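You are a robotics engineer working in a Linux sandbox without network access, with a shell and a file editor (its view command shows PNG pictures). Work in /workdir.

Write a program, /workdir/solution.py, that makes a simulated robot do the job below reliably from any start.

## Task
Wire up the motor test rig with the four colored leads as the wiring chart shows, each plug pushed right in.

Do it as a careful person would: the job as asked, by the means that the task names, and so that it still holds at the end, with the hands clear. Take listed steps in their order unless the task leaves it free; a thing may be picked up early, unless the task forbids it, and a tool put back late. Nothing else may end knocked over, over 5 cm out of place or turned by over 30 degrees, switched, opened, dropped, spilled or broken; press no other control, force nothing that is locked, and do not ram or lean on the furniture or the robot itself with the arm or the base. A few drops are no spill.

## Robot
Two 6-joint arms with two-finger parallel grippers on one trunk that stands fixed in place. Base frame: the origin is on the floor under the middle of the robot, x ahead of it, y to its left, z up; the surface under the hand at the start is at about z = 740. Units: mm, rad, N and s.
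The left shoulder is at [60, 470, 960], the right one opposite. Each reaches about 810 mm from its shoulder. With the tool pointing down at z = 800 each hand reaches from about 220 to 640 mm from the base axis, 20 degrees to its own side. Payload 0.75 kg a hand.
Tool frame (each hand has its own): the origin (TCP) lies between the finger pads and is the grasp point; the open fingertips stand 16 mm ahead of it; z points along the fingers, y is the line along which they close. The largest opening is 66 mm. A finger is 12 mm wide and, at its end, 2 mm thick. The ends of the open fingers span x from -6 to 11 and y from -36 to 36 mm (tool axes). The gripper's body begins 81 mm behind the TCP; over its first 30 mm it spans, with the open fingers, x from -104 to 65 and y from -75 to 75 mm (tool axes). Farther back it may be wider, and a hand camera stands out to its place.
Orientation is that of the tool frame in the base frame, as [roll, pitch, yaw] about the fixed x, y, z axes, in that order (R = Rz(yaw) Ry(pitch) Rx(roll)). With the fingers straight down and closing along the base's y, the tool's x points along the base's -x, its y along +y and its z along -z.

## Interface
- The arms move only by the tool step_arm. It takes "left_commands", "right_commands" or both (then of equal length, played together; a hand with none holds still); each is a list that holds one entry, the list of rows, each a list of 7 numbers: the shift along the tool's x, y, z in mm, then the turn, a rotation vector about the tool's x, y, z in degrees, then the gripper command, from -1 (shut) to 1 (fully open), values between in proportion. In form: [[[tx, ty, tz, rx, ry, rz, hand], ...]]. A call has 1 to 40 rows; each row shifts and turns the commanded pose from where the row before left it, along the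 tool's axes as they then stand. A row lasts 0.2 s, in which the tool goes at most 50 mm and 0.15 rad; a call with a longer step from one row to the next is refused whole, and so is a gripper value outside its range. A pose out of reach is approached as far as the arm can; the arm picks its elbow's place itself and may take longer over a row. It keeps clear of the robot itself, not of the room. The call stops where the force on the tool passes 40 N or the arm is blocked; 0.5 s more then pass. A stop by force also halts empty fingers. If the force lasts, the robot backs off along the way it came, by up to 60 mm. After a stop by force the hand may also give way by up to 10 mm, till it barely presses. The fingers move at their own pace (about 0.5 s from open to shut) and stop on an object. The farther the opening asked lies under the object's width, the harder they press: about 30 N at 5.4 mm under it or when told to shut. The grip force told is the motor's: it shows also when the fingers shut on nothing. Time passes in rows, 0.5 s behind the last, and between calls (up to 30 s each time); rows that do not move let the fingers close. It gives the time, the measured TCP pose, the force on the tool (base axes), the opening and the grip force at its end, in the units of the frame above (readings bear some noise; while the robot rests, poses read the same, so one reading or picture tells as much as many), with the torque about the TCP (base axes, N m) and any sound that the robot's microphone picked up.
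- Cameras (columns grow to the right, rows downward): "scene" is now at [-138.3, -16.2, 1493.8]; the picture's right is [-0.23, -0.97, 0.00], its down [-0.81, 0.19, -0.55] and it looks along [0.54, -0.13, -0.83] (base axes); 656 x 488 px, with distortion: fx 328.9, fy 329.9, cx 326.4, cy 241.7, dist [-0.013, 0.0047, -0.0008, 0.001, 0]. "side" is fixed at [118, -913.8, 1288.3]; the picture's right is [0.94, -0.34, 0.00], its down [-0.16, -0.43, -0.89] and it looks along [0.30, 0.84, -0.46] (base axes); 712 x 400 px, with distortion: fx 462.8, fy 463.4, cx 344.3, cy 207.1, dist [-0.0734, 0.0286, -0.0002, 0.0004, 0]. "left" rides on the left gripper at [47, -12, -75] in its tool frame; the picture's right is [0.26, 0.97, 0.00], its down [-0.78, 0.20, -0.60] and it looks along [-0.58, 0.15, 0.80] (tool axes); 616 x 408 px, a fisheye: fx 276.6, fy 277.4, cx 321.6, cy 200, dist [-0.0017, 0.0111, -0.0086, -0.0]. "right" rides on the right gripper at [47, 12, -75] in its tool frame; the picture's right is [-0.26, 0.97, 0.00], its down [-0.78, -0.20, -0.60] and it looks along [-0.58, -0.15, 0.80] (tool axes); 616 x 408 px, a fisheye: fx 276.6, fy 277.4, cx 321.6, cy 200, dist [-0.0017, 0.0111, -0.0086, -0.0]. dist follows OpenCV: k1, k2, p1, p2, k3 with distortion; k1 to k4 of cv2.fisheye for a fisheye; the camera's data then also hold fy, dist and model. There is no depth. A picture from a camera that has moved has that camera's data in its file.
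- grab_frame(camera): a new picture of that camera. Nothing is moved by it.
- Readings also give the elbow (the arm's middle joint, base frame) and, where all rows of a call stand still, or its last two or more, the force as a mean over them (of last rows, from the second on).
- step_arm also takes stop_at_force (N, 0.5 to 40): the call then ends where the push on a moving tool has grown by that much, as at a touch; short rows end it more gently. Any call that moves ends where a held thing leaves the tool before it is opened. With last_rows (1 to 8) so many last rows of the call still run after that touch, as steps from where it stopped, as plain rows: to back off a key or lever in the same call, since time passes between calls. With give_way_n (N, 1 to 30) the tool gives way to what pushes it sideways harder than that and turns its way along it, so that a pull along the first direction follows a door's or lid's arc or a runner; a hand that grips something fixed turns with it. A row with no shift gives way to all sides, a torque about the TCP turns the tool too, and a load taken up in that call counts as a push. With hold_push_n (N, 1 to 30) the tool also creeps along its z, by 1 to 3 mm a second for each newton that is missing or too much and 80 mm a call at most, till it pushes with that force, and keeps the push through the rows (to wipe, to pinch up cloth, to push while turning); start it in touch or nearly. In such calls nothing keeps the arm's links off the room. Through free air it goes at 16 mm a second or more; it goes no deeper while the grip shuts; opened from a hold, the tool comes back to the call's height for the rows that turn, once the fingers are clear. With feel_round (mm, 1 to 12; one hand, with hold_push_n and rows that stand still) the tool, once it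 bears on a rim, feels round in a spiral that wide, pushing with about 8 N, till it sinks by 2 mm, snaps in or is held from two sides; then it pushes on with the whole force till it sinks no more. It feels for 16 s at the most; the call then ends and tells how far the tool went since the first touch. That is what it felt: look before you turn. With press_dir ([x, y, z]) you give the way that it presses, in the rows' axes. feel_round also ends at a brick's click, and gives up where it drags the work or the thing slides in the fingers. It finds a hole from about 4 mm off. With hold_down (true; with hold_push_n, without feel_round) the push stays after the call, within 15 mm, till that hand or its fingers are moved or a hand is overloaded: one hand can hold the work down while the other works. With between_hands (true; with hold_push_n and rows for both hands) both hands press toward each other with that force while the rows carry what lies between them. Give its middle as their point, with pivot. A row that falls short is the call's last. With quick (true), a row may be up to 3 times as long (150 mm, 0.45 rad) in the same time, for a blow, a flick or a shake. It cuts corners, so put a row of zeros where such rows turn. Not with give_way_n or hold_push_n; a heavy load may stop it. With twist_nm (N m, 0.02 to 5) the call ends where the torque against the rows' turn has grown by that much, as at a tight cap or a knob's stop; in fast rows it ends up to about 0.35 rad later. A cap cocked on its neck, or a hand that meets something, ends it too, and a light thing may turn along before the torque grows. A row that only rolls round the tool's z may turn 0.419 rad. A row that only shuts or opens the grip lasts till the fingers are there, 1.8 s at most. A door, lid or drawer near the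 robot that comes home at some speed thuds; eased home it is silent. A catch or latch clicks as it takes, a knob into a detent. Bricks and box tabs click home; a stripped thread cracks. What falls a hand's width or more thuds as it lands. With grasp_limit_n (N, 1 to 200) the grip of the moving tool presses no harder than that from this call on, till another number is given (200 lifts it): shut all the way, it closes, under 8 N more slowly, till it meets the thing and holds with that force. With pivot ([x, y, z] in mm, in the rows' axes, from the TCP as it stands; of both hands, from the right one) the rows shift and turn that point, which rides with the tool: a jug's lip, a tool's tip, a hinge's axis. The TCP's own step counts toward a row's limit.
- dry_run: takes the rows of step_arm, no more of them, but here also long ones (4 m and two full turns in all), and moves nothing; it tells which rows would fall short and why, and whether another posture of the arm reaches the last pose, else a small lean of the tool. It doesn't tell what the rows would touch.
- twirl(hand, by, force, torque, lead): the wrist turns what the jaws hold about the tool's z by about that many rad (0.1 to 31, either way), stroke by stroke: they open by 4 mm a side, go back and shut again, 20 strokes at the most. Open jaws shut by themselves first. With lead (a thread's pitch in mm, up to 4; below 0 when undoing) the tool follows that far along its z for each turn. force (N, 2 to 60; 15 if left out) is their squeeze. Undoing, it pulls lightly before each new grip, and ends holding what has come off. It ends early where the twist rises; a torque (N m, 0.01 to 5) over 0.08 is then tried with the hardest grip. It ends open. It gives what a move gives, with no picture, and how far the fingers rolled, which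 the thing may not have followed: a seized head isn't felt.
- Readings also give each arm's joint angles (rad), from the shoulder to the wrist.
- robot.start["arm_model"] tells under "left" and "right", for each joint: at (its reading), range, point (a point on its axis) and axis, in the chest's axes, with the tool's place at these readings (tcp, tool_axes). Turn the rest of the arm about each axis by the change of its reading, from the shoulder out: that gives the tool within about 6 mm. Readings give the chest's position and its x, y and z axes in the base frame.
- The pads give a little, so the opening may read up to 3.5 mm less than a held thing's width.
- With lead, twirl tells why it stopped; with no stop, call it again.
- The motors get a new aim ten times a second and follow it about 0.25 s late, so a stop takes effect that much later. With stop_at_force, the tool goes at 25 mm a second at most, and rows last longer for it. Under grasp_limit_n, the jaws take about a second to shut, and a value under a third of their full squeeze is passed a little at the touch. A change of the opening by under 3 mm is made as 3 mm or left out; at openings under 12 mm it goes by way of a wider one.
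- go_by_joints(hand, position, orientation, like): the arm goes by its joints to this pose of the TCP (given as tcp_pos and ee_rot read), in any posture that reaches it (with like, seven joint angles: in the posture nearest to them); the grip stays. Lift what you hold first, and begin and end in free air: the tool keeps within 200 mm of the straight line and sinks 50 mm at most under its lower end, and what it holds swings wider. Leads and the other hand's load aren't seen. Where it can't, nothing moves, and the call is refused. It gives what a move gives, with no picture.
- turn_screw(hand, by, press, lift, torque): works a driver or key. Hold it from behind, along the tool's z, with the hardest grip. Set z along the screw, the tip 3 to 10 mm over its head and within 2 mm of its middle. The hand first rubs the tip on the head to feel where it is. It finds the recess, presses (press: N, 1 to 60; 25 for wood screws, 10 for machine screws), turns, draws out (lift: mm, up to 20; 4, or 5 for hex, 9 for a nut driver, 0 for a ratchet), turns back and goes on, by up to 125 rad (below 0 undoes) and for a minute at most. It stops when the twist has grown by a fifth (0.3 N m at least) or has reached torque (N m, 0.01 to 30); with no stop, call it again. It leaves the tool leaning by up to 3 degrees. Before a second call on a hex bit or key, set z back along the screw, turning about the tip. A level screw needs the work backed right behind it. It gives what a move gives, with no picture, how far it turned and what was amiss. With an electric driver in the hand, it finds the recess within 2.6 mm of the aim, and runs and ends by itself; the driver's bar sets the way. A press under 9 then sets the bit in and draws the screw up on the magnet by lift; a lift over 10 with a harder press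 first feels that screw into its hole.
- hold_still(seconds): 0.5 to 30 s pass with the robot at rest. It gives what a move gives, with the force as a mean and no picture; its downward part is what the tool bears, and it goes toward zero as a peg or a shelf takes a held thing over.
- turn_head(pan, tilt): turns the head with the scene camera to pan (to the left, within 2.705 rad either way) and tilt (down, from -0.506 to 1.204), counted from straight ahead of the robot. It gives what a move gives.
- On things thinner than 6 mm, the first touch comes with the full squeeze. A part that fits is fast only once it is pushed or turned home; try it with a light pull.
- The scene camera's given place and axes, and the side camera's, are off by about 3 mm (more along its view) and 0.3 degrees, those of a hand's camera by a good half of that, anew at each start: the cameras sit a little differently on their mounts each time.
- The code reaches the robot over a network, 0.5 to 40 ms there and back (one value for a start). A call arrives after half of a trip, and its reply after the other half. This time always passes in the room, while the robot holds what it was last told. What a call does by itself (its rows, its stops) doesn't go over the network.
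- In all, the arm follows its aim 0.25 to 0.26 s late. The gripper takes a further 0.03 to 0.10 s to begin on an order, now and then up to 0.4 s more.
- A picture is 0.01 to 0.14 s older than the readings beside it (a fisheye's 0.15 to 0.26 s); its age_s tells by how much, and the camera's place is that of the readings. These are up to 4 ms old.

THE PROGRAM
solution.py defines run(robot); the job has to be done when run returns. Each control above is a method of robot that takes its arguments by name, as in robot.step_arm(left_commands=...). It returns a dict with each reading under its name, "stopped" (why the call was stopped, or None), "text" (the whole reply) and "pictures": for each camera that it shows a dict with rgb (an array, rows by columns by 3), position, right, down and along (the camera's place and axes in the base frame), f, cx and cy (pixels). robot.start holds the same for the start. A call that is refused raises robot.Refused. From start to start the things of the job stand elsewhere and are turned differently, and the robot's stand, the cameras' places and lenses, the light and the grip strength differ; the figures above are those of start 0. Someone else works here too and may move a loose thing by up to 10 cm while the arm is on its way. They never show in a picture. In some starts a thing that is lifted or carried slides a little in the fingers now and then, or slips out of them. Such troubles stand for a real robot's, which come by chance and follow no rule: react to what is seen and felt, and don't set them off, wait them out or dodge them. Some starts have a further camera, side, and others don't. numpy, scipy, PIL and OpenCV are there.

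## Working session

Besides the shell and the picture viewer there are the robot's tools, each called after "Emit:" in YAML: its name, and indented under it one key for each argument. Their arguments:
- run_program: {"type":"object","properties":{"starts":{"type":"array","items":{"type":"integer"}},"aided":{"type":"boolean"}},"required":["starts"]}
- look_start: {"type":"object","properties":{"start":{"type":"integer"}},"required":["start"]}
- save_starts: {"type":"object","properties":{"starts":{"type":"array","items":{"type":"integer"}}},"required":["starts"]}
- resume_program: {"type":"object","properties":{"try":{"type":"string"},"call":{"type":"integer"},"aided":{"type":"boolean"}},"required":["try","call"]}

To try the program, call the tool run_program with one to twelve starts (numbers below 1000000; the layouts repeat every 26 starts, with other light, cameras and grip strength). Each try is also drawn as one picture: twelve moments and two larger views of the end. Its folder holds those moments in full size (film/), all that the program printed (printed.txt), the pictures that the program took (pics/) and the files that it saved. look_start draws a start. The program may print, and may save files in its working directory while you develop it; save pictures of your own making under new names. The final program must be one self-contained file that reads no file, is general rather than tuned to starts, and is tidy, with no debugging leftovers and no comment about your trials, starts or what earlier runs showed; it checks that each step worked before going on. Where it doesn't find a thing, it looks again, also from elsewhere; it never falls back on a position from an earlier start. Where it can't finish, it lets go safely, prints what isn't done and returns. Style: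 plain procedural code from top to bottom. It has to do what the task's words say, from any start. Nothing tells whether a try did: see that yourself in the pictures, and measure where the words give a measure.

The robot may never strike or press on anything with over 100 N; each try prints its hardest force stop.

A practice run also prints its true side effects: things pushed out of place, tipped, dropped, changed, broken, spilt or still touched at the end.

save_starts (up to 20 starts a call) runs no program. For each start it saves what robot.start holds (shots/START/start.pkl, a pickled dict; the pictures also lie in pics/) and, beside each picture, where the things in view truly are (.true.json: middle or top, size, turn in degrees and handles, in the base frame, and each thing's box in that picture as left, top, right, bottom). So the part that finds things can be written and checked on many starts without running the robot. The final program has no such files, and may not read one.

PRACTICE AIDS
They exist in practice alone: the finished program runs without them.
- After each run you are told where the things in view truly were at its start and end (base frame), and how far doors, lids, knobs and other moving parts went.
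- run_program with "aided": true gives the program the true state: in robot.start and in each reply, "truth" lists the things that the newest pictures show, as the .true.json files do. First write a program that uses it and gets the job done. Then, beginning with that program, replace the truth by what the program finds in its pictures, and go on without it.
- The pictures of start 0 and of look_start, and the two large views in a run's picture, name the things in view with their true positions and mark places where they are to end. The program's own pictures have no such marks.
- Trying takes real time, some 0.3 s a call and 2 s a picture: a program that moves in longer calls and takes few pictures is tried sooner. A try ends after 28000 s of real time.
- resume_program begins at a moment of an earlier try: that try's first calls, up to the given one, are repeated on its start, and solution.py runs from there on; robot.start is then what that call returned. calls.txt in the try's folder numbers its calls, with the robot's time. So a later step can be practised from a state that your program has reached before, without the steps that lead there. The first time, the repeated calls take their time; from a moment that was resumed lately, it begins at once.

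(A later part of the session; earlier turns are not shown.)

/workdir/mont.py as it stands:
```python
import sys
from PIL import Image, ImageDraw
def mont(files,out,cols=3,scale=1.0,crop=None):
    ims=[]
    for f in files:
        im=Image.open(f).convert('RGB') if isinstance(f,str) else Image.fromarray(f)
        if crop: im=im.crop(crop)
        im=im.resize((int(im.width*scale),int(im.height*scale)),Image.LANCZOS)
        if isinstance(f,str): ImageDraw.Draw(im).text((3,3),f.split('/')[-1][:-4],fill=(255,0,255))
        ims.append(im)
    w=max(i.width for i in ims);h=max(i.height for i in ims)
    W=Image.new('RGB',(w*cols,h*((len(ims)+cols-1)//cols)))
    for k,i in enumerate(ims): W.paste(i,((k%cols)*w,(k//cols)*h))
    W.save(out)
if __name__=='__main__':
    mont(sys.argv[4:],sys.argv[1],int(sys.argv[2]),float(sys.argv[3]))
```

```bash
cd /workdir && cat src/d_job.py; cat build.py; cat lv.py
```

```text
# ---------------------------------------------------------------- overview

def survey(bot, rig, pan=0.0):
    """Looks at the whole table with the hands out of the way and finds the boxes anew."""
    for hand in HANDS:
        park(bot, rig, hand)
    if pan != bot.pan:
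        bot.reply, bot.pan = bot.robot.turn_head(pan=pan, tilt=0.85), pan
    bot.tag = ('survey',)  #D
    view = look(bot, 'scene')
    boxes = {}
    for name in BOXES:
        p, R, share = box_from_above(view, name, rig.boxes.get(name))
        if name in rig.boxes and (share < 0.7 or np.linalg.norm(p - rig.boxes[name][0]) > 8):
            p, R, share = max((p, R, share), box_from_above(view, name), key=lambda found: found[2])
        if name not in rig.boxes or share < 0.7 or np.linalg.norm(p - rig.boxes[name][0]) > 3: print(' box', name, p, round(np.degrees(heading_of(R))), round(share, 2))  #D
        if share < 0.5:
            return None
        boxes[name] = p, R
    rig.boxes = boxes
    places, colours, seen = top_view(view, np.arange(170, 640, 2.0), np.arange(-600, 600, 2.0), TABLE + PLUG_HALF)
    free = off_boxes(rig, places, 4)
    maps = colour_maps(colours, seen & free, 2.0)
    mat = cv2.morphologyEx(maps['mat'].astype(np.uint8), cv2.MORPH_OPEN, np.ones((9, 9)))
    _, labels, stats, _ = cv2.connectedComponentsWithStats(cv2.morphologyEx(mat, cv2.MORPH_CLOSE, np.ones((17, 17))))
    if len(stats) < 2:
        return None
    hull = cv2.convexHull(cv2.findNonZero((labels == 1 + np.argmax(stats[1:, 4])).astype(np.uint8)))
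    on_mat = cv2.fillConvexPoly(np.zeros_like(mat), hull, 1)
    rig.map = SimpleNamespace(places=places, likeness=maps,
                              off_mat=2 * cv2.distanceTransform(1 - on_mat, cv2.DIST_L2, 3),
                              clutter=np.max([maps[c] for c in TINT] + [~free, on_mat == 0], 0))
    return view


def loose_plugs(rig, colour, count):
    """The likeliest loose plugs of a colour in the overview, without those looked for in vain."""
    penalty = 0.5 * ramp(rig.map.off_mat, 0, 30)
    for other, place in rig.in_vain:
        if other == colour:
            penalty = penalty + (np.linalg.norm(rig.map.places - place, axis=-1) < 25)
    spots = plug_spots(rig.map.places, rig.map.likeness[colour], 2.0, count + 1, penalty)
    print(' spots', colour, [(s.p[:2], round(np.degrees(s.heading)), round(float(s.score), 2)) for s in spots])  #D
    return [spot for spot in spots[:count] if spot.score > 0.4]


# ---------------------------------------------------------------- planning

def grasp_pose(plug, tilt, backward=False):
    """The hand's pose with the fingertips on the table, beside the middle of a plug's body."""
    heading = plug.heading + np.pi * backward
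    tips = plug.p - 3 * rot_z(plug.heading)[:, 0] - PLUG_HALF * UP
    R = tool_axes(heading, tilt)
    return tips - R @ [2.5, 0, 18] + (3.5 + 5 * np.sin(tilt)) * UP, R


def strain(arm, rig, poses):
    """A cost for passing close to limits or things; infinite where a pose can't be taken."""
    room = min(leeway(arm, *pose) for pose in poses)
    if room < 0:
        return np.inf
    gap = min(clearance(rig, *pose) for pose in poses)
    return np.inf if gap < 3 else 3 * ramp(room, 0.25, 0) ** 2 + 8 * ramp(gap, 16, 3) ** 2


def grasp_strain(arm, rig, plug, tilt, backward=False):
    p, R = grasp_pose(plug, tilt, backward)
    return strain(arm, rig, [(p + height * UP, R) for height in (0, 50, HOVER - 15)])


def ways_to_plug_in(bot, rig, socket):
    """For each hand and tilt of the fingers that will do at a socket: the cost and the best roll."""
    p, R = socket_pose(rig, socket)
    ways = {}
    for hand, tilt in itertools.product(HANDS, (0.25, 0.35, 0.45, 0.55, 0.62)):
        options = []
        for roll in (0, 0.15, -0.15, 0.3, -0.3, 0.45, -0.45):
            T = tool_axes(heading_of(R), tilt, roll)
            home = p - (PLUG_FRONT + 3) * R[:, 0] - T @ [2.5, 0, 16]
            poses = [(home, T), (home - 50 * R[:, 0], T), (p + R @ OVER_SOCKET, T)]
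            options.append((strain(bot.arms[hand], rig, poses) + 3 * abs(roll) + 6 * abs(tilt - 0.42), roll))
        if min(options)[0] < np.inf:
            ways[hand, tilt] = min(options)
    return ways


def plan_direct(bot, rig, plug, socket, ways):
    """The easiest way to take a plug from where it lies right to a socket, if there is one."""
    moves = [SimpleNamespace(cost=cost + grasp_strain(bot.arms[hand], rig, plug, tilt), plug=plug, hand=hand,
                             tilt=tilt, backward=False, roll=roll, socket=socket, lay_at=None)
             for (hand, tilt), (cost, roll) in ways.items()]
    return min((move for move in moves if move.cost < np.inf), key=lambda move: move.cost, default=None)


def plan_relay(bot, rig, plug, socket, ways, anchor):
    """The easiest way to lay a plug on a free place from which it can go right to a socket."""
    grasps = sorted((grasp_strain(bot.arms[hand], rig, plug, tilt, backward) + 2 * abs(tilt - 0.25) + backward,
                     hand, tilt, backward)
                    for hand, tilt, backward in itertools.product(HANDS, (0, 0.12, 0.25, 0.4, 0.55), (False, True)))
    grasps = [grasp for grasp in grasps if grasp[0] < np.inf][:4]
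    clutter = cv2.blur(rig.map.clutter.astype(np.float32), (35, 35))[::10, ::10]
    places = rig.map.places[::10, ::10]
    target = socket_pose(rig, socket)[0]
    cost = 40 * clutter + (np.linalg.norm(places - plug.p, axis=-1) + np.linalg.norm(places - target, axis=-1)) / 150
    cost += np.abs(places[..., 1]) / 100
    if anchor is not None:
        cost += np.maximum(np.linalg.norm(places - anchor, axis=-1) - 230, 0) / 8
    best = None
    for k in np.argsort(cost, axis=None)[:400]:
        place, base = places.reshape(-1, 3)[k], cost.flat[k]
        if not grasps or best and base + grasps[0][0] + min(ways.values())[0] > best.cost:
            break
        for heading in np.radians(range(-90, 91, 30)):
            laid = SimpleNamespace(p=place, heading=heading)
            pulled = np.cos(heading - np.arctan2(*(place - (plug.p if anchor is None else anchor))[1::-1]))
            for first, hand, tilt, backward in grasps:
                total = base + first + 1 - pulled + grasp_strain(bot.arms[hand], rig, laid, tilt, backward)
                if total < (best.cost if best else np.inf):
                    onward = plan_direct(bot, rig, laid, socket, ways)
                    if onward and (not best or total + onward.cost < best.cost):
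                        best = SimpleNamespace(cost=total + onward.cost, plug=plug, hand=hand, tilt=tilt,
                                               backward=backward, socket=socket, lay_at=laid)
    return best


def plan_move(bot, rig, colour, plugs):
    """What to do next with a lead: a plug, the hand that takes it and where it goes."""
    free = [socket for socket in rig.wiring[colour] if socket not in rig.filled]
    taken = [socket_pose(rig, socket) for socket in rig.wiring[colour] if socket in rig.filled]
    anchor = taken[0][0] - 40 * taken[0][1][:, 0] if taken else None
    ways = {socket: ways_to_plug_in(bot, rig, socket) for socket in free}
    pairs = [(plug, socket) for plug in plugs for socket in free if ways[socket]]
    direct = [plan_direct(bot, rig, plug, socket, ways[socket]) for plug, socket in pairs]

    def burden(plug, socket):
        return np.linalg.norm(plug.p - socket_pose(rig, socket)[0]) ** 2 / 200 ** 2

    def with_other_end(move):
        rest = [min(other.cost, 10) + burden(*pair) if other else 10 + burden(*pair)
                for pair, other in zip(pairs, direct) if pair[0] is not move.plug and pair[1] != move.socket]
        return move.cost + 1.5 * burden(move.plug, move.socket) + sum(rest)

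    move = min(filter(None, direct), key=with_other_end, default=None)
    if move and move.cost < 6:
        return move
    for plug, socket in sorted(pairs, key=lambda pair: burden(*pair)):
        relay = plan_relay(bot, rig, plug, socket, ways[socket], anchor)
        if relay:
            onward = plan_direct(bot, rig, relay.lay_at, socket, ways[socket])
            return move if move and move.cost < onward.cost + 4 else relay
    return move


# ---------------------------------------------------------------- taking and laying down

def lower_to_table(bot, hand, p, R):
    """Lowers the fingertips to about p, till they touch."""
    if not (settle(bot, hand, p + 12 * UP, R, 2) and nudge(bot, hand, p + 7 * UP, R, still=2)):
        return False
    bearing = force_on(bot, hand)[2]
    for height in np.arange(4, -10, -2.0):
        if not nudge(bot, hand, p + height * UP, R, free=False, still=2):
            return False
        if measured(bot, hand)[0][2] > p[2] + height + 1.2 and force_on(bot, hand)[2] > bearing + 3:
            break
    print('   down', measured(bot, hand)[0] - p, height, force_on(bot, hand), round(bearing, 1))  #D
    return True


def approach(bot, rig, colour, plugs):
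    """Brings a hand over one of the plugs; returns the move that suits it as it is seen from there."""
    for _ in range(4):
        move = plan_move(bot, rig, colour, plugs)
        if not move:
            return None
        print(' plan', move.hand, move.plug.p, round(np.degrees(move.plug.heading)), 'tilt', move.tilt, move.backward, move.socket, move.lay_at or move.roll, round(move.cost, 1))  #D
        park(bot, rig, next(hand for hand in HANDS if hand != move.hand))
        p, R = grasp_pose(move.plug, move.tilt, move.backward)
        bot.arms[move.hand].grip = OPEN / 33 - 1
        if not travel(bot, rig, move.hand, p + (HOVER - 15) * UP, R):
            return None
        bot.tag = ('hover', colour, move.plug.p)  #D
        seen = plug_on_table(look(bot, move.hand), colour, move.plug.p, 50)
        if not seen:
            rig.in_vain.append((colour, move.plug.p))
            return None
        if np.linalg.norm((seen.p - move.plug.p)[:2]) < 25 and abs(wrap(seen.heading - move.plug.heading)) < 0.35:
            move.plug = seen
            return move
        plugs = [seen]
    return None


def take(bot, rig, colour, move):
    """Takes the plug under the hand; returns its pose in the tool's frame, or None."""
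    hand, plug = move.hand, move.plug
    for height in (50, 24):
        p, R = grasp_pose(plug, move.tilt, move.backward)
        if not settle(bot, hand, p + height * UP, R, 3):
            return None
        bot.tag = ('near', colour, plug.p)  #D
        plug = plug_on_table(look(bot, hand), colour, plug.p, 20)
        if not plug:
            return None
    p, R = grasp_pose(plug, move.tilt, move.backward)
    if not (lower_to_table(bot, hand, p, R) and set_fingers(bot, hand, 0)):
        return None
    tcp, T = measured(bot, hand)
    held = (plug.p - tcp) @ T * [1, 0, 1], T.T @ rot_z(plug.heading)
    print('   grip', bot.reply[hand + '_opening'], bot.reply[hand + '_gripper_force'], tcp - p)  #D
    if abs(bot.reply[hand + '_opening'] - HELD) > 1.8 or not nudge(bot, hand, p + 50 * UP, R, free=False):
        return None
    if move.lay_at:
        return held if holds_plug(bot, hand) else None
    bot.tag = ('held', colour, held)  #D
    seen, share = plug_in_hand(look(bot, hand), colour, held)
    print('   held', held[0], seen[0], np.degrees(rotvec(held[1].T @ seen[1])), round(share, 2))  #D
    return seen if holds_plug(bot, hand) else None


def let_go(bot, hand):
    """Opens the fingers and lifts them clear of the plug."""
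    p, R = measured(bot, hand)
    set_fingers(bot, hand, OPEN)
    return nudge(bot, hand, p + 30 * UP - 5 * R[:, 2], R, free=False)


def lay_down(bot, rig, move):
    p, R = grasp_pose(move.lay_at, move.tilt, move.backward)
    done = travel(bot, rig, move.hand, p + 50 * UP, R) and lower_to_table(bot, move.hand, p, R)
    return let_go(bot, move.hand) and done


# ---------------------------------------------------------------- plugging in

def find_socket(bot, rig, hand, socket, T):
    """Looks at the box from above its face; returns the socket's pose as this hand sees it."""
    p, R = socket_pose(rig, socket)
    for aside in (0, 25 * HANDS[hand]):
        if not travel(bot, rig, hand, p + R @ (OVER_SOCKET + [0, aside, 0]), T):
            return None
        bot.tag = ('box', socket, rig.boxes[socket[0]])  #D
        foot, Q, share = box_from_hand(look(bot, hand), socket[0], *rig.boxes[socket[0]])
        print('   box', socket, (foot + Q @ socket_offset(socket) - p) @ R, np.degrees(rotvec(R.T @ Q)), round(share, 2))  #D
        if share > 0.5:
            return foot + Q @ socket_offset(socket), Q
    return None


def push_home(bot, hand, R, rest, depth):
    """Pushes ever harder along the socket, steering the sideways force to rest, till the snap."""
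    arm = bot.arms[hand]
    for push in (9, 12, 14, 16, 18, 19, 20, 21, 22, 23, 24, 25, 26, 27):
        lacking = force_on(bot, hand) @ R - rest + [push, 0, 0]
        step = np.clip(lacking / [3, 4, 3], -2.5, 2.5)
        step[2] += 0.4 * max(step[0], 0) * (depth() > 10)
        if not send(bot, hand, [(arm.command[0] + R @ step, arm.command[1])], still=3):
            return False
        print('     push', push, round(depth(), 1), force_on(bot, hand) @ R - rest, bot.reply[hand + '_opening'])  #D
        if 'snap' in bot.reply['text']:
            return True
        if depth() > PIN + 9:
            return False
    return False


def plug_in(bot, rig, colour, move, held):
    """Carries the held plug to its socket and pushes it in; True if it snapped home."""
    hand, socket = move.hand, move.socket
    found = find_socket(bot, rig, hand, socket, tool_axes(heading_of(rig.boxes[socket[0]][1]), move.tilt, move.roll))
    if not found or not holds_plug(bot, hand):
        return False
    hole, R = found
    T = R @ rot([move.roll, 0, 0]) @ held[1].T
    aim = np.zeros(3)

    def tip():
        return held[0] + (PLUG_FRONT + PIN) * held[1][:, 0]

    def place(depth):
        return hole + R @ (aim + [depth, 0, 0]) - T @ tip(), T

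    def error():
        p, Q = measured(bot, hand)
        return (p + Q @ tip() - hole) @ R

    def look_again(span, depth):
        nonlocal hole, held
        bot.tag = ('socket', colour, socket, hole, R, held)  #D
        view = look(bot, hand)
        held, plug_share = plug_in_hand(view, colour, held)
        seen, share = socket_from_hand(view, socket, hole, R, span, depth)
        moved = (seen - hole) @ R  #D
        if share > 0.4:
            hole = seen
        print('   socket moved', moved, round(share, 2), 'tip', tip(), round(plug_share, 2), 'error', error())  #D
        return share > 0.4 and holds_plug(bot, hand)

    if not send(bot, hand, [(place(-40)[0] + 80 * UP, T), place(-40)]):
        return False
    if not (nudge(bot, hand, *place(-34)) and nudge(bot, hand, *place(-28)) and look_again(12, 8)):
        return False
    if not (nudge(bot, hand, *place(-22)) and nudge(bot, hand, *place(-17)) and look_again(5, 4)):
        return False
    for dy, dz in ((0, 0), (0, 0), (0, -1.5), (0, 1.5), (1.5, 0), (-1.5, 0), (0, -3), (0, 3)):
        aim[1:] = dy, dz
        if not (nudge(bot, hand, *place(-12)) and nudge(bot, hand, *place(-8)) and look_again(3, 0.5)):
            return False
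        if not (nudge(bot, hand, *place(-5.5)) and nudge(bot, hand, *place(-3), still=3)):
            return False
        rest = force_on(bot, hand) @ R
        print('     rest', rest, error())  #D
        for depth in np.arange(-0.5, 11, 2.5):
            if not nudge(bot, hand, *place(depth), free=False, still=2):
                return False
            print('     in', depth, error(), force_on(bot, hand) @ R - rest)  #D
            if (force_on(bot, hand) @ R - rest)[0] < -8:
                break
        if error()[0] > 6.5:
            done = push_home(bot, hand, R, rest, lambda: error()[0])
            bot.tag = ('home', colour, socket, hole, R, held, done)  #D
            look(bot, hand)  #D
            return done
        # The tip is on the face: that tells how far away the face is.
        sight = hole - measured(bot, hand)[0] - T @ [47, -12 * HANDS[hand], -75]
        hole = hole + sight / (sight @ R[:, 0]) * (error()[0] - 0.5)
        look_again(3, 0.1)
        if not nudge(bot, hand, *place(-17), free=False):
            return False
    return False


def check_socket(bot, rig, hand, colour, socket, T):
    """How far the plug stands out of its socket, seen from above; None if it isn't seen there."""
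    p, R = socket_pose(rig, socket)
    if not travel(bot, rig, hand, p + R @ OVER_SOCKET, T):
        return None
    bot.tag = ('check', colour, socket, rig.boxes[socket[0]])  #D
    view = look(bot, hand)
    foot, Q, box_share = box_from_hand(view, socket[0], *rig.boxes[socket[0]])
    gap, share = gap_at_socket(view, colour, foot + Q @ socket_offset(socket), Q)
    print('   check', socket, (foot + Q @ socket_offset(socket) - p) @ R, round(box_share, 2), 'gap', round(gap, 1), round(share, 2))  #D
    return gap if min(share, box_share) > 0.35 else None


def next_step(bot, rig, colour):
    """One move toward connecting a lead."""
    missing = sum(socket not in rig.filled for socket in rig.wiring[colour])
    move = approach(bot, rig, colour, loose_plugs(rig, colour, missing))
    if not move:
        return
    hand = move.hand
    held = take(bot, rig, colour, move)
    if not held:
        let_go(bot, hand)
    elif move.lay_at:
        lay_down(bot, rig, move)
    else:
        snapped = plug_in(bot, rig, colour, move, held)
        p, T = measured(bot, hand)
        nudge(bot, hand, p, T, free=False)
        let_go(bot, hand)
        check_socket(bot, rig, hand, colour, move.socket, T)
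        if snapped:
            rig.filled.append(move.socket)
            print(f'{colour} lead is in {move.socket[0]} {move.socket[1]}')


def run(robot):
    bot = SimpleNamespace(robot=robot, reply=robot.start, pan=None,
                          arms={hand: make_arm(robot.start, hand) for hand in HANDS})
    bot.log, bot.tag = [], None  #D
    for hand, arm in bot.arms.items():
        arm.command = measured(bot, hand)
    rig = SimpleNamespace(boxes={}, wiring=None, filled=[], in_vain=[], map=None)
    try:  #D
        wire_up(bot, rig)
    finally:  #D
        pickle.dump((robot.start['arm_model'], bot.log), open('log.pkl', 'wb'))  #D


def wire_up(bot, rig):
    for pan in (0.0, 0.15, -0.15):
        view = survey(bot, rig, pan)
        rig.wiring = view and read_chart(view, rig)
        if rig.wiring:
            break
    else:
        print('Not done: the rig or its chart was not found.')
        return
    # Leads between near sockets go first, so that the longer runs lie around them.
    for colour in sorted(rig.wiring, key=lambda c: np.ptp([SOCKETS.index(s) for s in rig.wiring[c]])):
        for _ in range(6):
            if all(socket in rig.filled for socket in rig.wiring[colour]):
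                break
            print('==', colour, round(bot.reply['t']))  #D
            next_step(bot, rig, colour)
            survey(bot, rig)
    print('filled', len(rig.filled))  #D
import sys,re
src=''.join(open('/workdir/src/'+f).read() for f in('a_base.py','b_arm.py','c_see.py','d_job.py'))
if len(sys.argv)>1 and sys.argv[1]=='final':
    out=[];ded=False
    for l in src.split('\n'):
        if l.rstrip().endswith('#D'):
            if l.strip().startswith('try:'): ded=True
            if l.strip().startswith('finally:'): ded=False
            continue
        out.append(l[4:] if ded else l)
    src='\n'.join(out)
else:
    src=src.replace("import pickle  #D","import pickle, builtins\n_f=[]\ndef print(*a):\n    if not _f: _f.append(open('dbg.txt','w'))\n    builtins.print(*a,file=_f[0],flush=True)\n    if str(a[0]).startswith(('Not','All','filled')): builtins.print(*a)")
open('/workdir/solution.py','w').write(src)
"log viewer: python lv.py RUN idx,idx.. [zoom]  (re-runs the vision of each logged look and draws it)"
import sys,glob,builtins
exec(''.join(open('/workdir/src/'+f).read() for f in('a_base.py','b_arm.py','c_see.py','d_job.py')))
from mont import mont
def load(run): return pickle.load(open(glob.glob(f'/workdir/runs/{run}*/log.pkl')[0],'rb'))[1]
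def view_of(e): return make_view(SimpleNamespace(reply=e['reply']),e['camera'],e['picture'])
def redo(e):
    v=view_of(e); t=e['tag']; o=None
    if t[0] in('hover','near'): o=plug_on_table(v,t[1],t[2],50 if t[0]=='hover' else 20)
    if t[0]=='held': o=plug_in_hand(v,t[1],t[2])
    if t[0]=='box': o=box_from_hand(v,t[1][0],*t[2])
    if t[0] in('socket','home'): o=plug_in_hand(v,t[1],t[5]),socket_from_hand(v,t[2],t[3],t[4],6,4)
    if t[0]=='check':
        p,Q,s=box_from_hand(v,t[2][0],*t[3]); o=gap_at_socket(v,t[1],p+Q@socket_offset(t[2]),Q)
    return v,o
def draw(v,k,crop=None,dots=True):
    g=min(2.2,190/np.percentile(v['image'],85)); im=cv2.resize(np.clip(v['image']*g,0,255).astype(np.uint8),None,fx=k,fy=k,interpolation=cv2.INTER_CUBIC)
    if dots:
      for c in cv2.findContours((v['clear']>.5).astype(np.uint8),cv2.RETR_LIST,cv2.CHAIN_APPROX_SIMPLE)[0]: cv2.polylines(im,[((c+.5)*k).astype(np.int32)],True,(0,200,255),1)
      for d in v.get('dbg',[]):
        for u,w,r in zip(d['u'],d['w0'],d['r']): cv2.circle(im,(int(round((u[0]+.5)*k-.5)),int(round((u[1]+.5)*k-.5))),1 if k>=2 else 0,(0,255,0) if w>.3 and abs(r)<1 else (255,0,255),-1)
    if crop: im=im[int(crop[1]*k):int(crop[3]*k),int(crop[0]*k):int(crop[2]*k)]
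    return np.ascontiguousarray(im)
if __name__=='__main__':
    L=load(sys.argv[1])
    if len(sys.argv)==2: print(' '.join(f"{i}:{e['tag'][0]}" for i,e in enumerate(L))); sys.exit()
    mode=sys.argv[3] if len(sys.argv)>3 else 'f'; ims=[]
    for i in eval('list(np.r_['+sys.argv[2]+'])'):
        e=L[i]; v,o=redo(e); x=305 if e['camera']=='left' else 325
        if mode[0]=='f': im=draw(v,1,None,mode[-1]!='n')
        elif mode[0]=='s': im=draw(v,2,(130,190,530,400),mode[-1]!='n')
        elif mode[0]=='m': im=draw(v,2,(200,20,440,260),mode[-1]!='n')
        else: im=draw(v,3,(x-50,70,x+50,240),mode[-1]!='n')
        cv2.putText(im,f"{i} {e['tag'][0]}",(3,14),0,.5,(255,255,0),1); ims.append(im)
    mont(ims,'/workdir/v/a.png',min(len(ims),dict(f=3,m=4,z=6,s=2)[mode[0]]))
```

View /workdir/start0/pics/000_scene.png

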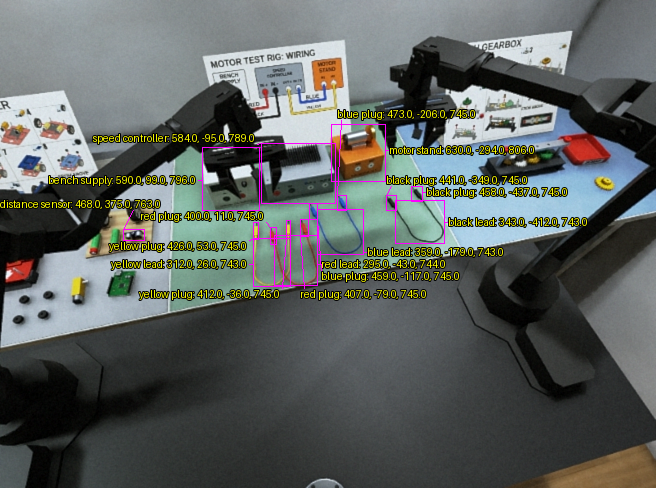

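View /workdir/start0/pics/000_side.png

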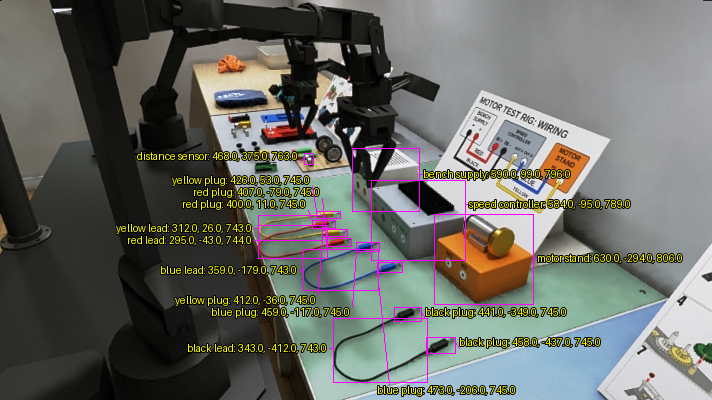

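```bash
cd /workdir && python lv.py 018 | fold -w 200; sed -n 1,130p runs/018_start0/dbg.txt | cut -c1-200; cat shots/0/pics/*scene*.true.json 2>/dev/null | head -c 3000; ls shots/0 shots/0/pics
```

```text
0:survey 1:hover 2:hover 3:hover 4:near 5:near 6:held 7:box 8:socket 9:socket 10:socket 11:home 12:check 13:survey 14:hover 15:hover 16:hover 17:near 18:near 19:held 20:box 21:socket 22:socket 23:sock
et 24:check 25:survey 26:hover 27:hover 28:hover 29:near 30:near 31:held 32:box 33:socket 34:socket 35:socket 36:check 37:survey 38:hover 39:hover 40:hover 41:near 42:near 43:held 44:box 45:socket 46:
socket 47:socket 48:socket 49:socket 50:socket 51:socket 52:socket 53:socket 54:socket 55:socket 56:check 57:survey 58:hover 59:survey 60:hover 61:hover 62:hover 63:hover 64:near 65:near 66:held 67:bo
x 68:socket 69:socket 70:socket 71:socket 72:socket 73:socket 74:socket 75:socket 76:socket 77:socket 78:socket 79:socket 80:socket 81:socket 82:socket 83:socket 84:socket 85:socket 86:check 87:survey
 88:hover 89:hover 90:hover 91:near 92:near 93:held 94:box 95:socket 96:socket 97:socket 98:home 99:check 100:survey 101:hover 102:near 103:near 104:held 105:box 106:socket 107:socket 108:socket 109:s
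ocket 110:socket 111:home 112:check 113:survey 114:hover 115:near 116:near 117:survey 118:hover 119:hover 120:hover 121:near 122:near 123:held 124:box 125:socket 126:socket 127:socket 128:home 129:che
ck 130:survey 131:hover 132:hover 133:near 134:near 135:survey 136:hover 137:near 138:near 139:survey 140:hover 141:near 142:survey 143:hover 144:near 145:near 146:survey 147:hover 148:near 149:survey
 150:hover 151:near 152:survey 153:hover 154:near 155:survey 156:hover 157:near 158:survey 159:hover 160:survey 161:hover 162:survey 163:hover 164:survey 165:hover 166:hover 167:near 168:survey 169:ho
ver 170:hover 171:near 172:near 173:survey 174:hover 175:hover 176:near 177:near 178:survey
 box supply [532.3  99.7 740. ] 1 0.85
 box controller [519.6 -92.9 740. ] 0 0.95
 box motor [ 563.7 -298.7  740. ] 6 0.93
   chart [(13, 'black', 1.42), (23, 'red', 0.51), (47, 'red', 0.45), (57, 'black', 1.35), (69, 'yellow', 0.39), (79, 'blue', 0.5), (104, 'blue', 0.45), (113, 'yellow', 0.39)]
== red 6
 spots red [(array([406., -78.]), 0, 1.13), (array([398.,  12.]), 0, 1.11), (array([234., -40.]), 100, 0.49)]
 plan right [406.  -78.  745.5] 0 tilt 0.45 False ('controller', 'IN+') 0 0.8
   table red [400.3 -87.3 738.3] -174 score 0.87 share 0.73
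 plan right [400.3 -87.3 738.3] -174 tilt 0.35 False ('controller', 'IN+') 0.15 2.1
   table red [390.3 -70.9 740.4] 7 score 1.13 share 0.79
 plan right [390.3 -70.9 740.4] 7 tilt 0.45 False ('controller', 'IN+') 0 0.8
   table red [404.  -87.4 735.6] 5 score 1.04 share 0.99
   table red [407.2 -88.3 738.8] 5 score 1.10 share 0.95
   table red [409.1 -88.7 738.5] 5 score 1.15 share 0.99
   down [1.6 0.8 0.6] -2.0 [-6.8 -7.3  8.3] 2.2
   grip 9.9 30.1 [2.8 0.2 0.6]
   held [ 2.8  0.  18.7] [ 1.2 -2.1 20.2] [-0.   1.4 -0.1] 0.66
   box ('controller', 'IN+') [-4.7 -5.5 -7.6] [0.4 1.6 2.2] 0.96
   socket moved [ 3.8 -3.4  1.1] 0.79 tip [-29.1  -1.9  36.5] 0.55 error [-29.5   2.8  -2.7]
   socket moved [0.5 0.  0.5] 0.65 tip [-29.3  -2.2  37.7] 0.61 error [-18.4  -1.   -2.1]
   socket moved [-0.   0.2  0.9] 0.53 tip [-29.4  -2.1  37.5] 0.61 error [-7.7  0.2 -0.7]
     rest [-6.  -7.6  1.5] [-2.7  0.1 -0.6]
     in -0.5 [ 0.2  0.5 -0.2] [-0.6  0.  -0.1]
     in 2.0 [ 2.4 -0.  -0.9] [-0.5 -0.1 -0.3]
     in 4.5 [ 5.2  0.1 -0.5] [-0.8 -0.2 -0.2]
     in 7.0 [ 6.8  0.5 -1.1] [-1.1 -0.4 -0.6]
     in 9.5 [ 6.8  1.1 -1.8] [-2.5 -0.7 -0.1]
     push 9 6.9 [-5.6 -1.7  0.2] 9.9
     push 12 6.9 [-6.7 -0.9  0.7] 9.9
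     push 14 7.2 [-9.8 -3.5  1.7] 9.9
     push 16 7.3 [-11.2  -3.5   2. ] 9.9
     push 18 7.3 [-13.1  -4.7   2. ] 9.9
     push 19 7.6 [-14.1  -4.5   1.8] 9.9
     push 20 7.9 [-14.3  -3.2   1.7] 9.9
     push 21 9.6 [-13.5  -1.8   1. ] 9.9
     push 22 10.8 [-13.8  -1.5   0.8] 9.9
     push 23 12.0 [-13.8  -0.8   0. ] 9.9
     push 24 13.4 [-13.8  -0.5  -0.9] 9.9
     push 25 14.9 [-13.7  -0.2  -1.8] 9.9
     push 26 19.0 [-11.6   2.   -2.3] 9.9
     push 27 22.1 [-11.2   1.4  -2.2] 9.9
   check ('controller', 'IN+') [10.9  3.8 -7.2] 0.93 gap -4.5 0.21
 box controller [528.  -84.4 740. ] -6 0.96
== red 97
 spots red [(array([436.,  40.]), 10, 1.14), (array([500.,  -6.]), 20, 1.12), (array([390.,  34.]), -170, 0.41)]
 plan right [500.   -6.  745.5] 20 tilt 0.45 False ('controller', 'IN+') 0.15 1.2
   table red [494.4 -12.8 740.9] -154 score 0.88 share 0.72
 plan right [494.4 -12.8 740.9] -154 tilt 0.55 True ('controller', 'IN+') namespace(p=array([ 430. , -160. ,  745.5]), heading=np.float64(-1.5707963267948966)) 6.8
   table red [499.7 -13.4 737.3] 26 score 1.08 share 0.90
 plan right [499.7 -13.4 737.3] 26 tilt 0.55 False ('controller', 'IN+') 0.15 1.7
   table red [499.6 -13.7 737.7] 26 score 1.14 share 0.88
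   table red [502.7 -14.6 738.3] 26 score 1.12 share 0.84
   table red [503.5 -15.1 739.6] 26 score 1.12 share 0.78
   down [1.3 2.8 0.9] -4.0 [-5.  -4.5  6.2] 2.7
   grip 9.9 29.8 [0.4 3.9 0.8]
   held [ 2.6 -0.  19.7] [ 2.  -2.3 17.2] [0.  0.1 0.7] 0.48
   box ('controller', 'IN+') [-1.6 -8.  -7.1] [-0.2  1.   1.9] 0.83
   socket moved [ 3.6 -2.1  1. ] 0.75 tip [-27.5  -1.1  38.3] 0.5 error [-27.5   3.5  -2.4]
   socket moved [ 0.4 -0.2 -0. ] 0.56 tip [-27.3  -1.3  38.8] 0.5 error [-16.2  -0.7  -0.1]
   socket moved [-0.  -1.9 -1.5] 0.11 tip [-28.3  -1.4  39.4] 0.6 error [-7.6 -0.1 -0.4]
   check ('controller', 'IN+') [-1.  -8.1 -7.4] 0.92 gap -4.0 0.14
== red 149
 spots red [(array([442.,  36.]), -10, 1.17), (array([480., -10.]), 10, 1.12), (array([338., -42.]), -170, 0.42)]
 plan right [480.  -10.  745.5] 10 tilt 0.45 False ('controller', 'IN+') 0.15 1.2
   table red [475.6 -17.2 742.7] -168 score 0.91 share 0.75
 plan right [475.6 -17.2 742.7] -168 tilt 0.4 True ('controller', 'IN+') namespace(p=array([410. , -80. , 745.5]), heading=np.float64(-1.0471975511965976)) 5.8
   table red [476.4 -16.  739. ] 13 score 1.01 share 0.88
 plan right [476.4 -16.  739. ] 13 tilt 0.45 False ('controller', 'IN+') 0.15 1.2
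   table red [479.6 -16.9 736.5] 13 score 1.19 share 0.91
   table red [482.7 -18.1 737.2] 13 score 1.16 share 0.85
   table red [484.7 -18.5 737.9] 13 score 1.17 share 0.83
   down [1.5 3.1 1.2] -4.0 [-3.6 -2.8  6.8] 1.9
   grip 9.9 29.7 [1.1 4.  1.3]
   held [ 2.4 -0.  19.7] [-0.2 -2.3 20.1] [-0.   0.7  0.8] 0.54
   box ('controller', 'IN+') [-2.8 -5.3 -5.9] [0.3 1.  2.2] 0.89
   socket moved [ 3.9 -3.6  1. ] 0.75 tip [-30.5  -1.9  35.2] 0.58 error [-31.2   2.5  -2. ]
   socket moved [ 0.8 -0.1  0.4] 0.71 tip [-31.1  -1.8  35.7] 0.59 error [-17.1   0.8  -0.5]
   socket moved [ 0.  -1.8  0.9] 0.21 tip [-30.8  -1.8  35.6] 0.56 error [-7.8  1.  -0. ]
   check ('controller', 'IN+') [-1.4 -5.7 -5.6] 1.0 gap -4.7 0.2
== red 199
 spots red [(array([482., -20.]), 0, 1.16), (array([450.,  36.]), -10, 1.14), (array([404.,  50.]), 160, 0.47)]
 plan right [482.  -20.  745.5] 0 tilt 0.45 False ('controller', 'IN+') 0.15 1.2
   table red [475.2 -28.  740.2] -179 score 0.89 share 0.69
 plan right [475.2 -28.  740.2] -179 tilt 0.4 True ('controller', 'IN+') namespace(p=array([410. , -80. , 745.5]), heading=np.float64(-1.0471975511965976)) 5.9
   table red [476.6 -26.9 737.2] 2 score 1.03 share 0.99
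 plan right [476.6 -26.9 737.2] 2 tilt 0.45 False ('controller', 'IN+') 0.15 1.2
   table red [478.4 -27.9 736. ] 1 score 1.18 share 1.00
   table red [482.6 -29.7 736.4] 1 score 1.19 share 0.99
   table red [483.2 -29.9 737.8] 1 score 1.22 share 0.96
   down [0.5 1.3 0.4] -2.0 [-0.6  1.8 11.3] 2.8
   grip 9.9 29.2 [0.2 1.6 0.5]
   held [ 0.5 -0.  19.8] [-0.7 -1.7 21.5] [-0.   1.8 -0.4] 0.61
   path right -0.09 -0.09 85 0.4
   box ('controller', 'IN+') [-1.9 -5.6 -6.2] [0.4 0.9 2.3] 0.9
   socket moved [ 3.6 -3.4  0.7] 0.88 tip [-30.2  -1.8  37.9] 0.65 error [-30.2   3.9  -0.8]
   socket moved [ 0.3 -0.1  0.7] 0.56 tip [-30.5  -2.1  38.8] 0.62 error [-17.   -1.1  -2.4]
   socket moved [-0.   0.2  0.1] 0.52 tip [-30.2  -1.7  37.5] 0.62 error [-8.4  0.7  0.8]
     rest [-5.6 -7.4  1.6] [-2.4 -0.1  0.3]
     in -0.5 [-0.7  0.5  0.5] [-0.1 -0.7 -0.6]
     in 2.0 [2.1 0.2 0.5] [-0.3 -0.5 -0.1]
     in 4.5 [4.4 0.6 0.7] [ 0.1  0.1 -0.4]
     in 7.0 [5.6 0.8 0.7] [-1.5 -0.9 -0. ]
     in 9.5 [ 5.8  2.  -0.7] [-4.  -1.7  0.5]
   socket moved [-0.  -0.1  1.5] 0.54 tip [-30.7  -1.9  38.1] 0.57 error [1.2 2.3 0.2]
   socket moved [-0.  -0.1 -0.9] 0.5 tip [-30.6  -1.9  38.8] 0.59 error [-7.3 -0.2  1.4]
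     rest [-5.5 -7.7  1.4] [-3.4  1.6 -0.6]
     in -0.5 [-0.8 -0.7 -0.7] [1.9 3.  0.2]
     in 2.0 [ 0.3 -1.  -1.3] [-0.5 -0.5 -0.2]
     in 4.5 [ 2.6 -0.3 -1.9] [-0.6 -0.1 -0.3]
     in 7.0 [ 4.4 -0.1 -2.3] [-0.5  0.6  0. ]
     in 9.5 [ 5.7 -0.1 -2.7] [-2.3 -0.2 -0.2]
   socket moved [-0.  -0.5  0.6] 0.41 tip [-31.5  -1.8  38.5] 0.6 error [1.4 0.4 0.3]
   socket moved [-0.   0.3  0.7] 0.42 tip [-30.3  -1.6  38.9] 0.56 error [-9.2 -0.4 -3.9]
     rest [-5.1 -6.8  2. ] [-3.7 -1.1 -2.8]
     in -0.5 [-0.4  0.4 -1.4] [-1.2 -1.3 -0.5]
     in 2.0 [ 0.9  0.2 -1.2] [-4.6 -3.8  0.8]
     in 4.5 [ 1.2  1.  -1.7] [-8.4 -7.   2.9]
   socket moved [ 0.  -0.3 -0.8] 0.45 tip [-31.5  -1.9  38. ] 0.58 error [1.2 0.8 0.8]
   socket moved [-0.  -0.1  0.3] 0.43 tip [-31.8  -2.   38.2] 0.59 error [-7.3  0.8  3.4]
     rest [-5.4 -7.4  1.2] [-3.6 -1.5 -1.3]
     in -0.5 [-2.   0.2 -1.1] [-1.1 -0.3 -0.4]
     in 2.0 [ 0.4  0.6 -1.2] [-1.7 -0.3 -0. ]
     in 4.5 [ 1.2  0.8 -1.1] [-4.7 -2.9  1.6]
     in 7.0 [ 1.4  1.1 -1.2] [-7.1 -5.2  3. ]
     in 9.5 [ 2.4  1.5 -1.8] [-10.4  -6.9   4. ]
   socket moved [-0.   0.5  0.6] 0.48 tip [-32.7  -2.1  36.5] 0.65 error [0.7 0.8 0.5]
   socket moved [-0.  -0.5  1.2] 0.31 tip [-31.6  -2.1  37.6] 0.57 error [-7.9  2.6 -2. ]
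   check ('controller', 'IN+') [-0.9 -5.7 -6.1] 0.94 gap -4.5 0.21
== red 294
 spots red [(array([458.,  38.]), -10, 1.11), (array([498., -10.]), 0, 1.09), (array([468.,  26.]), -30, 0.44)]
{"time_s": 0.0, "things": [{"name": "red lead", "centre": [295.0, -43.0, 744.0], "corners": [[241.0, -22.0, 745.0], [246.0, -78.0, 742.0], [377.0, -81.0, 745.0], [370.0, 8.0, 745.0]], "top_z": 746.0, "box": [274, 235, 317, 285]}, {"name": "red plug", "centre": [400.0, 11.0, 745.0], "size": [11.0, 11.0, 60.0], "yaw": -85.0, "tilt": 90, "foot_top_z": [740.0, 751.0], "box": [270, 227, 276, 244]}, {"name": "red plug", "centre": [407.0, -79.0, 745.0], "size": [11.0, 11.0, 60.0], "yaw": -85.0, "tilt": 90, "foot_top_z": [740.0, 751.0], "box": [300, 219, 308, 236]}, {"name": "black lead", "centre": [343.0, -412.0, 743.0], "corners": [[297.0, -382.0, 742.0], [302.0, -454.0, 742.0], [428.0, -442.0, 745.0], [412.0, -354.0, 745.0]], "top_z": 746.0, "box": [395, 200, 444, 243]}, {"name": "black plug", "centre": [441.0, -349.0, 745.0], "size": [11.0, 11.0, 60.0], "yaw": -80.0, "tilt": 90, "foot_top_z": [740.0, 751.0], "box": [386, 195, 396, 210]}, {"name": "black plug", "centre": [458.0, -437.0, 745.0], "size": [11.0, 11.0, 60.0], "yaw": -80.0, "tilt": 90, "foot_top_z": [740.0, 751.0], "box": [411, 186, 422, 201]}, {"name": "yellow lead", "centre": [312.0, 26.0, 743.0], "corners": [[257.0, 9.0, 742.0], [382.0, -31.0, 745.0], [396.0, 58.0, 745.0], [270.0, 66.0, 742.0]], "top_z": 746.0, "box": [253, 238, 290, 286]}, {"name": "yellow plug", "centre": [426.0, 53.0, 745.0], "size": [11.0, 11.0, 60.0], "yaw": -99.0, "tilt": 90, "foot_top_z": [740.0, 751.0], "box": [253, 222, 258, 239]}, {"name": "yellow plug", "centre": [412.0, -36.0, 745.0], "size": [11.0, 11.0, 60.0], "yaw": -99.0, "tilt": 90, "foot_top_z":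 [740.0, 751.0], "box": [286, 220, 290, 238]}, {"name": "blue lead", "centre": [359.0, -179.0, 743.0], "corners": [[307.0, -157.0, 742.0], [317.0, -220.0, 742.0], [443.0, -211.0, 745.0], [430.0, -122.0, 745.0]], "top_z": 746.0, "box": [317, 209, 363, 254]}, {"name": "blue plug", "centre": [459.0, -117.0, 745.0], "size": [11.0, 11.0, 60.0], "yaw": -81.0, "tilt": 90, "foot_top_z": [740.0, 751.0], "box": [309, 203, 317, 219]}, {"name": "blue plug", "centre": [473.0, -206.0, 745.0], "size": [11.0, 11.0, 60.0], "yaw": -81.0, "tilt": 90, "foot_top_z": [740.0, 751.0], "box": [337, 195, 346, 210]}, {"name": "bench supply", "centre": [590.0, 99.0, 796.0], "size": [130.0, 141.0, 112.0], "yaw": -89.0, "tilt": 0, "foot_top_z": [740.0, 852.0], "box": [202, 147, 259, 210]}, {"name": "speed controller", "centre": [584.0, -95.0, 789.0], "size": [200.0, 130.0, 98.0], "yaw": -90.0, "tilt": 0, "foot_top_z": [740.0, 838.0], "box": [261, 143, 335, 203]}, {"name": "motor stand", "centre": [630.0, -294.0, 806.0], "size": [130.0, 130.0, 132.0], "yaw": -84.0, "tilt": 0, "foot_top_z": [740.0, 872.0], "box": [331, 124, 385, 181]}, {"name": "distance sensor", "centre": [468.0, 375.0, 763.0], "size": [45.0, 14.0, 30.0], "yaw": -90.0, "tilt": 3, "foot_top_z": [748.0, 779.0], "box": [123, 229, 144, 240]}]}shots/0:
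pics
start.pkl

shots/0/pics:
000_left.json
000_left.png
000_left.true.json
000_right.json
000_right.png
000_right.true.json
000_scene.json
000_scene.png
000_scene.true.json
000_side.json
000_side.png
000_side.true.json
```

```bash
cd /workdir && python lv.py 018 3,5,7,8,10,11 fn >/dev/null; cp v/a.png v/b.png; python lv.py 018 6,8,9,10,11,97,98,110,111,127,128,55 zn > /dev/null; cat /tmp/d.py; sed -n 356,470p runs/018_start0/dbg.txt | cut -c1-160 | grep -v "table\|plan"
```

```text
import sys; sys.path.insert(0,'/workdir')
from lv import *
import lv
from scipy.optimize import least_squares
lv.print=lambda *a:None
np.set_printoptions(precision=2)
def outline(eye,colour,sh):
    front,rear,r,c0,c1,end,pr=sh
    tint,axes,parts,g=TINT[colour],np.eye(3),[],[]
    def add(a,n): parts.append(a); g.extend([n]*len(a))
    def seg(a,b,o,t,n): return np.hstack([np.linspace(a,b,n),np.tile(np.r_[unit(b-a),o,t],(n,1))])
    for k,si,sj in itertools.product(range(3),(1,-1),(1,-1)):
        i,j=(k+1)%3,(k+2)%3; size=np.array([15,5.5,5.5])
        if (si*eye[i]>size[i])==(sj*eye[j]>size[j]): continue
        corner=si*(size[i]-r)*axes[i]+sj*(size[j]-r)*axes[j]
        if k: corner[0]=front-r if corner[0]>0 else -rear+r
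        out=unit(np.cross(axes[k],eye-corner)); out*=np.sign(out@(si*axes[i]+sj*axes[j])); edge=corner+r*out
        if k==0: add(seg(edge+1*axes[0],edge+12.5*axes[0],out,tint,12),'side')
        elif corner[0]>0: add(seg(edge-3*axes[k],edge+3*axes[k],out,tint,7),'front%d'%k)
        elif k==2: add(seg(edge-3*axes[k],edge+2*axes[k],out,tint,5),'rear')
    aside,ahead=unit(np.cross(axes[0],eye)),axes[0]
    for out in(aside,-aside):
        add(seg(-21*ahead+c0*out,-26*ahead+c1*out,out,tint,6),'cone'); add(seg(25*ahead+pr*out,30*ahead+pr*out,out,-BRIGHT,6),'pin')
    e=(end-pr)*ahead; onward=unit(np.cross(aside,eye-e)); onward*=np.sign(onward[0])
    for a in np.linspace(-.7,.7,7):
        out=onward*np.cos(a)+aside*np.sin(a); add([np.r_[e+pr*out,aside*np.cos(a)-onward*np.sin(a),out,-BRIGHT]],'tip')
    return np.vstack(parts),np.array(g)
V=[]
for f in sorted(glob.glob('runs/005_*/log.pkl')):
    for cam,tag,pic,r,tr in pickle.load(open(f,'rb'))[1]:
        if cam=='scene': continue
        v=make_view(SimpleNamespace(reply=r),cam,pic); Q=[]
        for t in tr or []:
            if t['name'].endswith('plug') and not t['name'].startswith('black') and t['centre'][2]==745:
                a=np.radians(t['yaw']+90); p=np.array([*t['centre'][:2],745.5])-3*rot_z(a)[:,0]
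                u=project(v,p+np.array([[-40,0,0],[40,0,0]])@rot_z(a).T)
                if np.linalg.norm(p-v['p'])<230 and sample(v['clear'],u[None]).min()>.5:
                    o=plug_on_table(v,t['name'].split()[0],p,25)
                    if o and abs(wrap(o.heading-a))<.15: Q.append((t['name'].split()[0],o.p,o.heading,p))
        if Q: V.append((v,Q))
print(len(V),sum(len(q) for v,q in V))
sh=np.array([15,15,1.5,3.35,2.7,33,1.9]); items=[[v,c,p,rot_z(a),pt,vi] for vi,(v,Q) in enumerate(V) for c,p,a,pt in Q]
for it in range(3):
    A=[];b=[];G=[];ds=[]
    for m in items:
        v,c,p,R=m[:4]; eye=(v['p']-p)@R; E,g=outline(eye,c,sh)
        p,R,s=fit_outline(v,E,lambda x:(p+x[:3],R@rot(x[3:])),[9,9,9,.02,.01,.1],[2,1.5,1.5]); m[2:4]=p,R
        u,n=outline_pixels(v,E,p,R); off,w=edge_offsets(v,E,u,n,1.5); w=w/(1+(off/.5)**2)**2*(s>.7)
        f=lambda x:np.sum((project(v,outline(eye,c,sh+x[6:])[0][:,:3]@(R@rot(x[3:6])).T+p+x[:3])-u)*n,1)
        Jc=np.stack([f(d)*1e3 for d in np.eye(13)*1e-3],1)*np.sqrt(w)[:,None]; r=off*np.sqrt(w)
        P=np.vstack([Jc[:,:6],np.diag([0,0,0,.3/.04,.3/.04,0])]); N=np.eye(len(P))-P@np.linalg.pinv(P)
        A.append(N@np.vstack([Jc[:,6:],np.zeros((6,7))])); b.append(N@np.r_[r,np.zeros(6)]); G+=list(zip(g,off,w))
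    A=np.vstack(A); b=np.concatenate(b); H=A.T@A+np.diag([1,1e4,1,1,1,1,1])*.5; sh+=np.linalg.solve(H,A.T@b)
    print(sh,'sd',.3*np.sqrt(np.diag(np.linalg.inv(H))),{k:round(float(np.average([o for g,o,w in G if g==k],weights=[w+1e-9 for g,o,w in G if g==k])),2) for k in set(g for g,_,_ in G)})
rat=[(np.linalg.norm(a[2]-b[2])/np.linalg.norm(a[4]-b[4]),np.linalg.norm(a[2]-a[0]['p'])) for a,b in itertools.combinations(items,2) if a[5]==b[5] and np.linalg.norm(a[4]-b[4])>60]
rat=np.array(rat); print(len(rat),np.percentile(rat[:,0],[10,25,50,75,90]).round(3).tolist(),np.percentile(rat[:,1],[10,50,90]))
== yellow 790
 spots yellow [(array([410., -32.]), -10, 1.21), (array([426.,  54.]), -10, 1.19), (array([ 624., -378.]), -20, 1.07)]
== yellow 806
 spots yellow [(array([410., -32.]), -10, 1.22), (array([426.,  54.]), -10, 1.19), (array([ 624., -378.]), -20, 1.09)]
== yellow 827
 spots yellow [(array([410., -32.]), -10, 1.21), (array([426.,  54.]), -10, 1.19), (array([ 624., -378.]), -20, 1.07)]
== yellow 844
 spots yellow [(array([410., -32.]), -10, 1.21), (array([426.,  54.]), -10, 1.19), (array([ 624., -378.]), -20, 1.1)]
== yellow 861
 spots yellow [(array([410., -32.]), -10, 1.21), (array([426.,  54.]), -10, 1.19), (array([ 624., -378.]), -20, 1.09)]
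== yellow 879
 spots yellow [(array([410., -32.]), -10, 1.21), (array([426.,  54.]), -10, 1.19), (array([ 624., -378.]), -20, 1.07)]
== black 896
 spots black [(array([ 454., -434.]), 10, 1.27), (array([ 438., -346.]), 10, 1.24), (array([ 224., -142.]), -90, 0.65)]
== black 902
 spots black [(array([ 438., -346.]), 10, 1.24), (array([ 428., -436.]), -180, 0.74), (array([ 224., -138.]), 90, 0.64)]
== black 909
 spots black [(array([ 428., -436.]), -180, 0.76), (array([ 412., -348.]), -180, 0.7), (array([ 222., -248.]), -90, 0.63)]
   ! right 916 ['stopped in row 7 (right hand): the force on the tool passed its limit at 54 N (the readings are from after the stop); the commanded pose is now
== black 922
 spots black [(array([ 428., -436.]), -180, 0.76), (array([ 412., -348.]), -180, 0.7), (array([ 224., -136.]), 90, 0.64)]
== black 944
 spots black [(array([ 428., -436.]), -180, 0.77), (array([ 412., -348.]), -180, 0.73), (array([ 224., -138.]), 90, 0.63)]
   down [57.7  8.9  6.2] 4.0 [-4.8 -1.2  2.4] -4.2
   grip 0.0 23.4 [59.6  8.5  6.6]
== black 981
 spots black [(array([ 428., -436.]), -180, 0.75), (array([ 412., -346.]), -180, 0.68), (array([ 224., -134.]), 90, 0.64)]
   down [30.3 10.  -1.5] -6.0 [-10.1  -3.8   9.1] 2.2
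   grip 2.5 29.8 [30.8 12.6 -1.8]
filled 0
```

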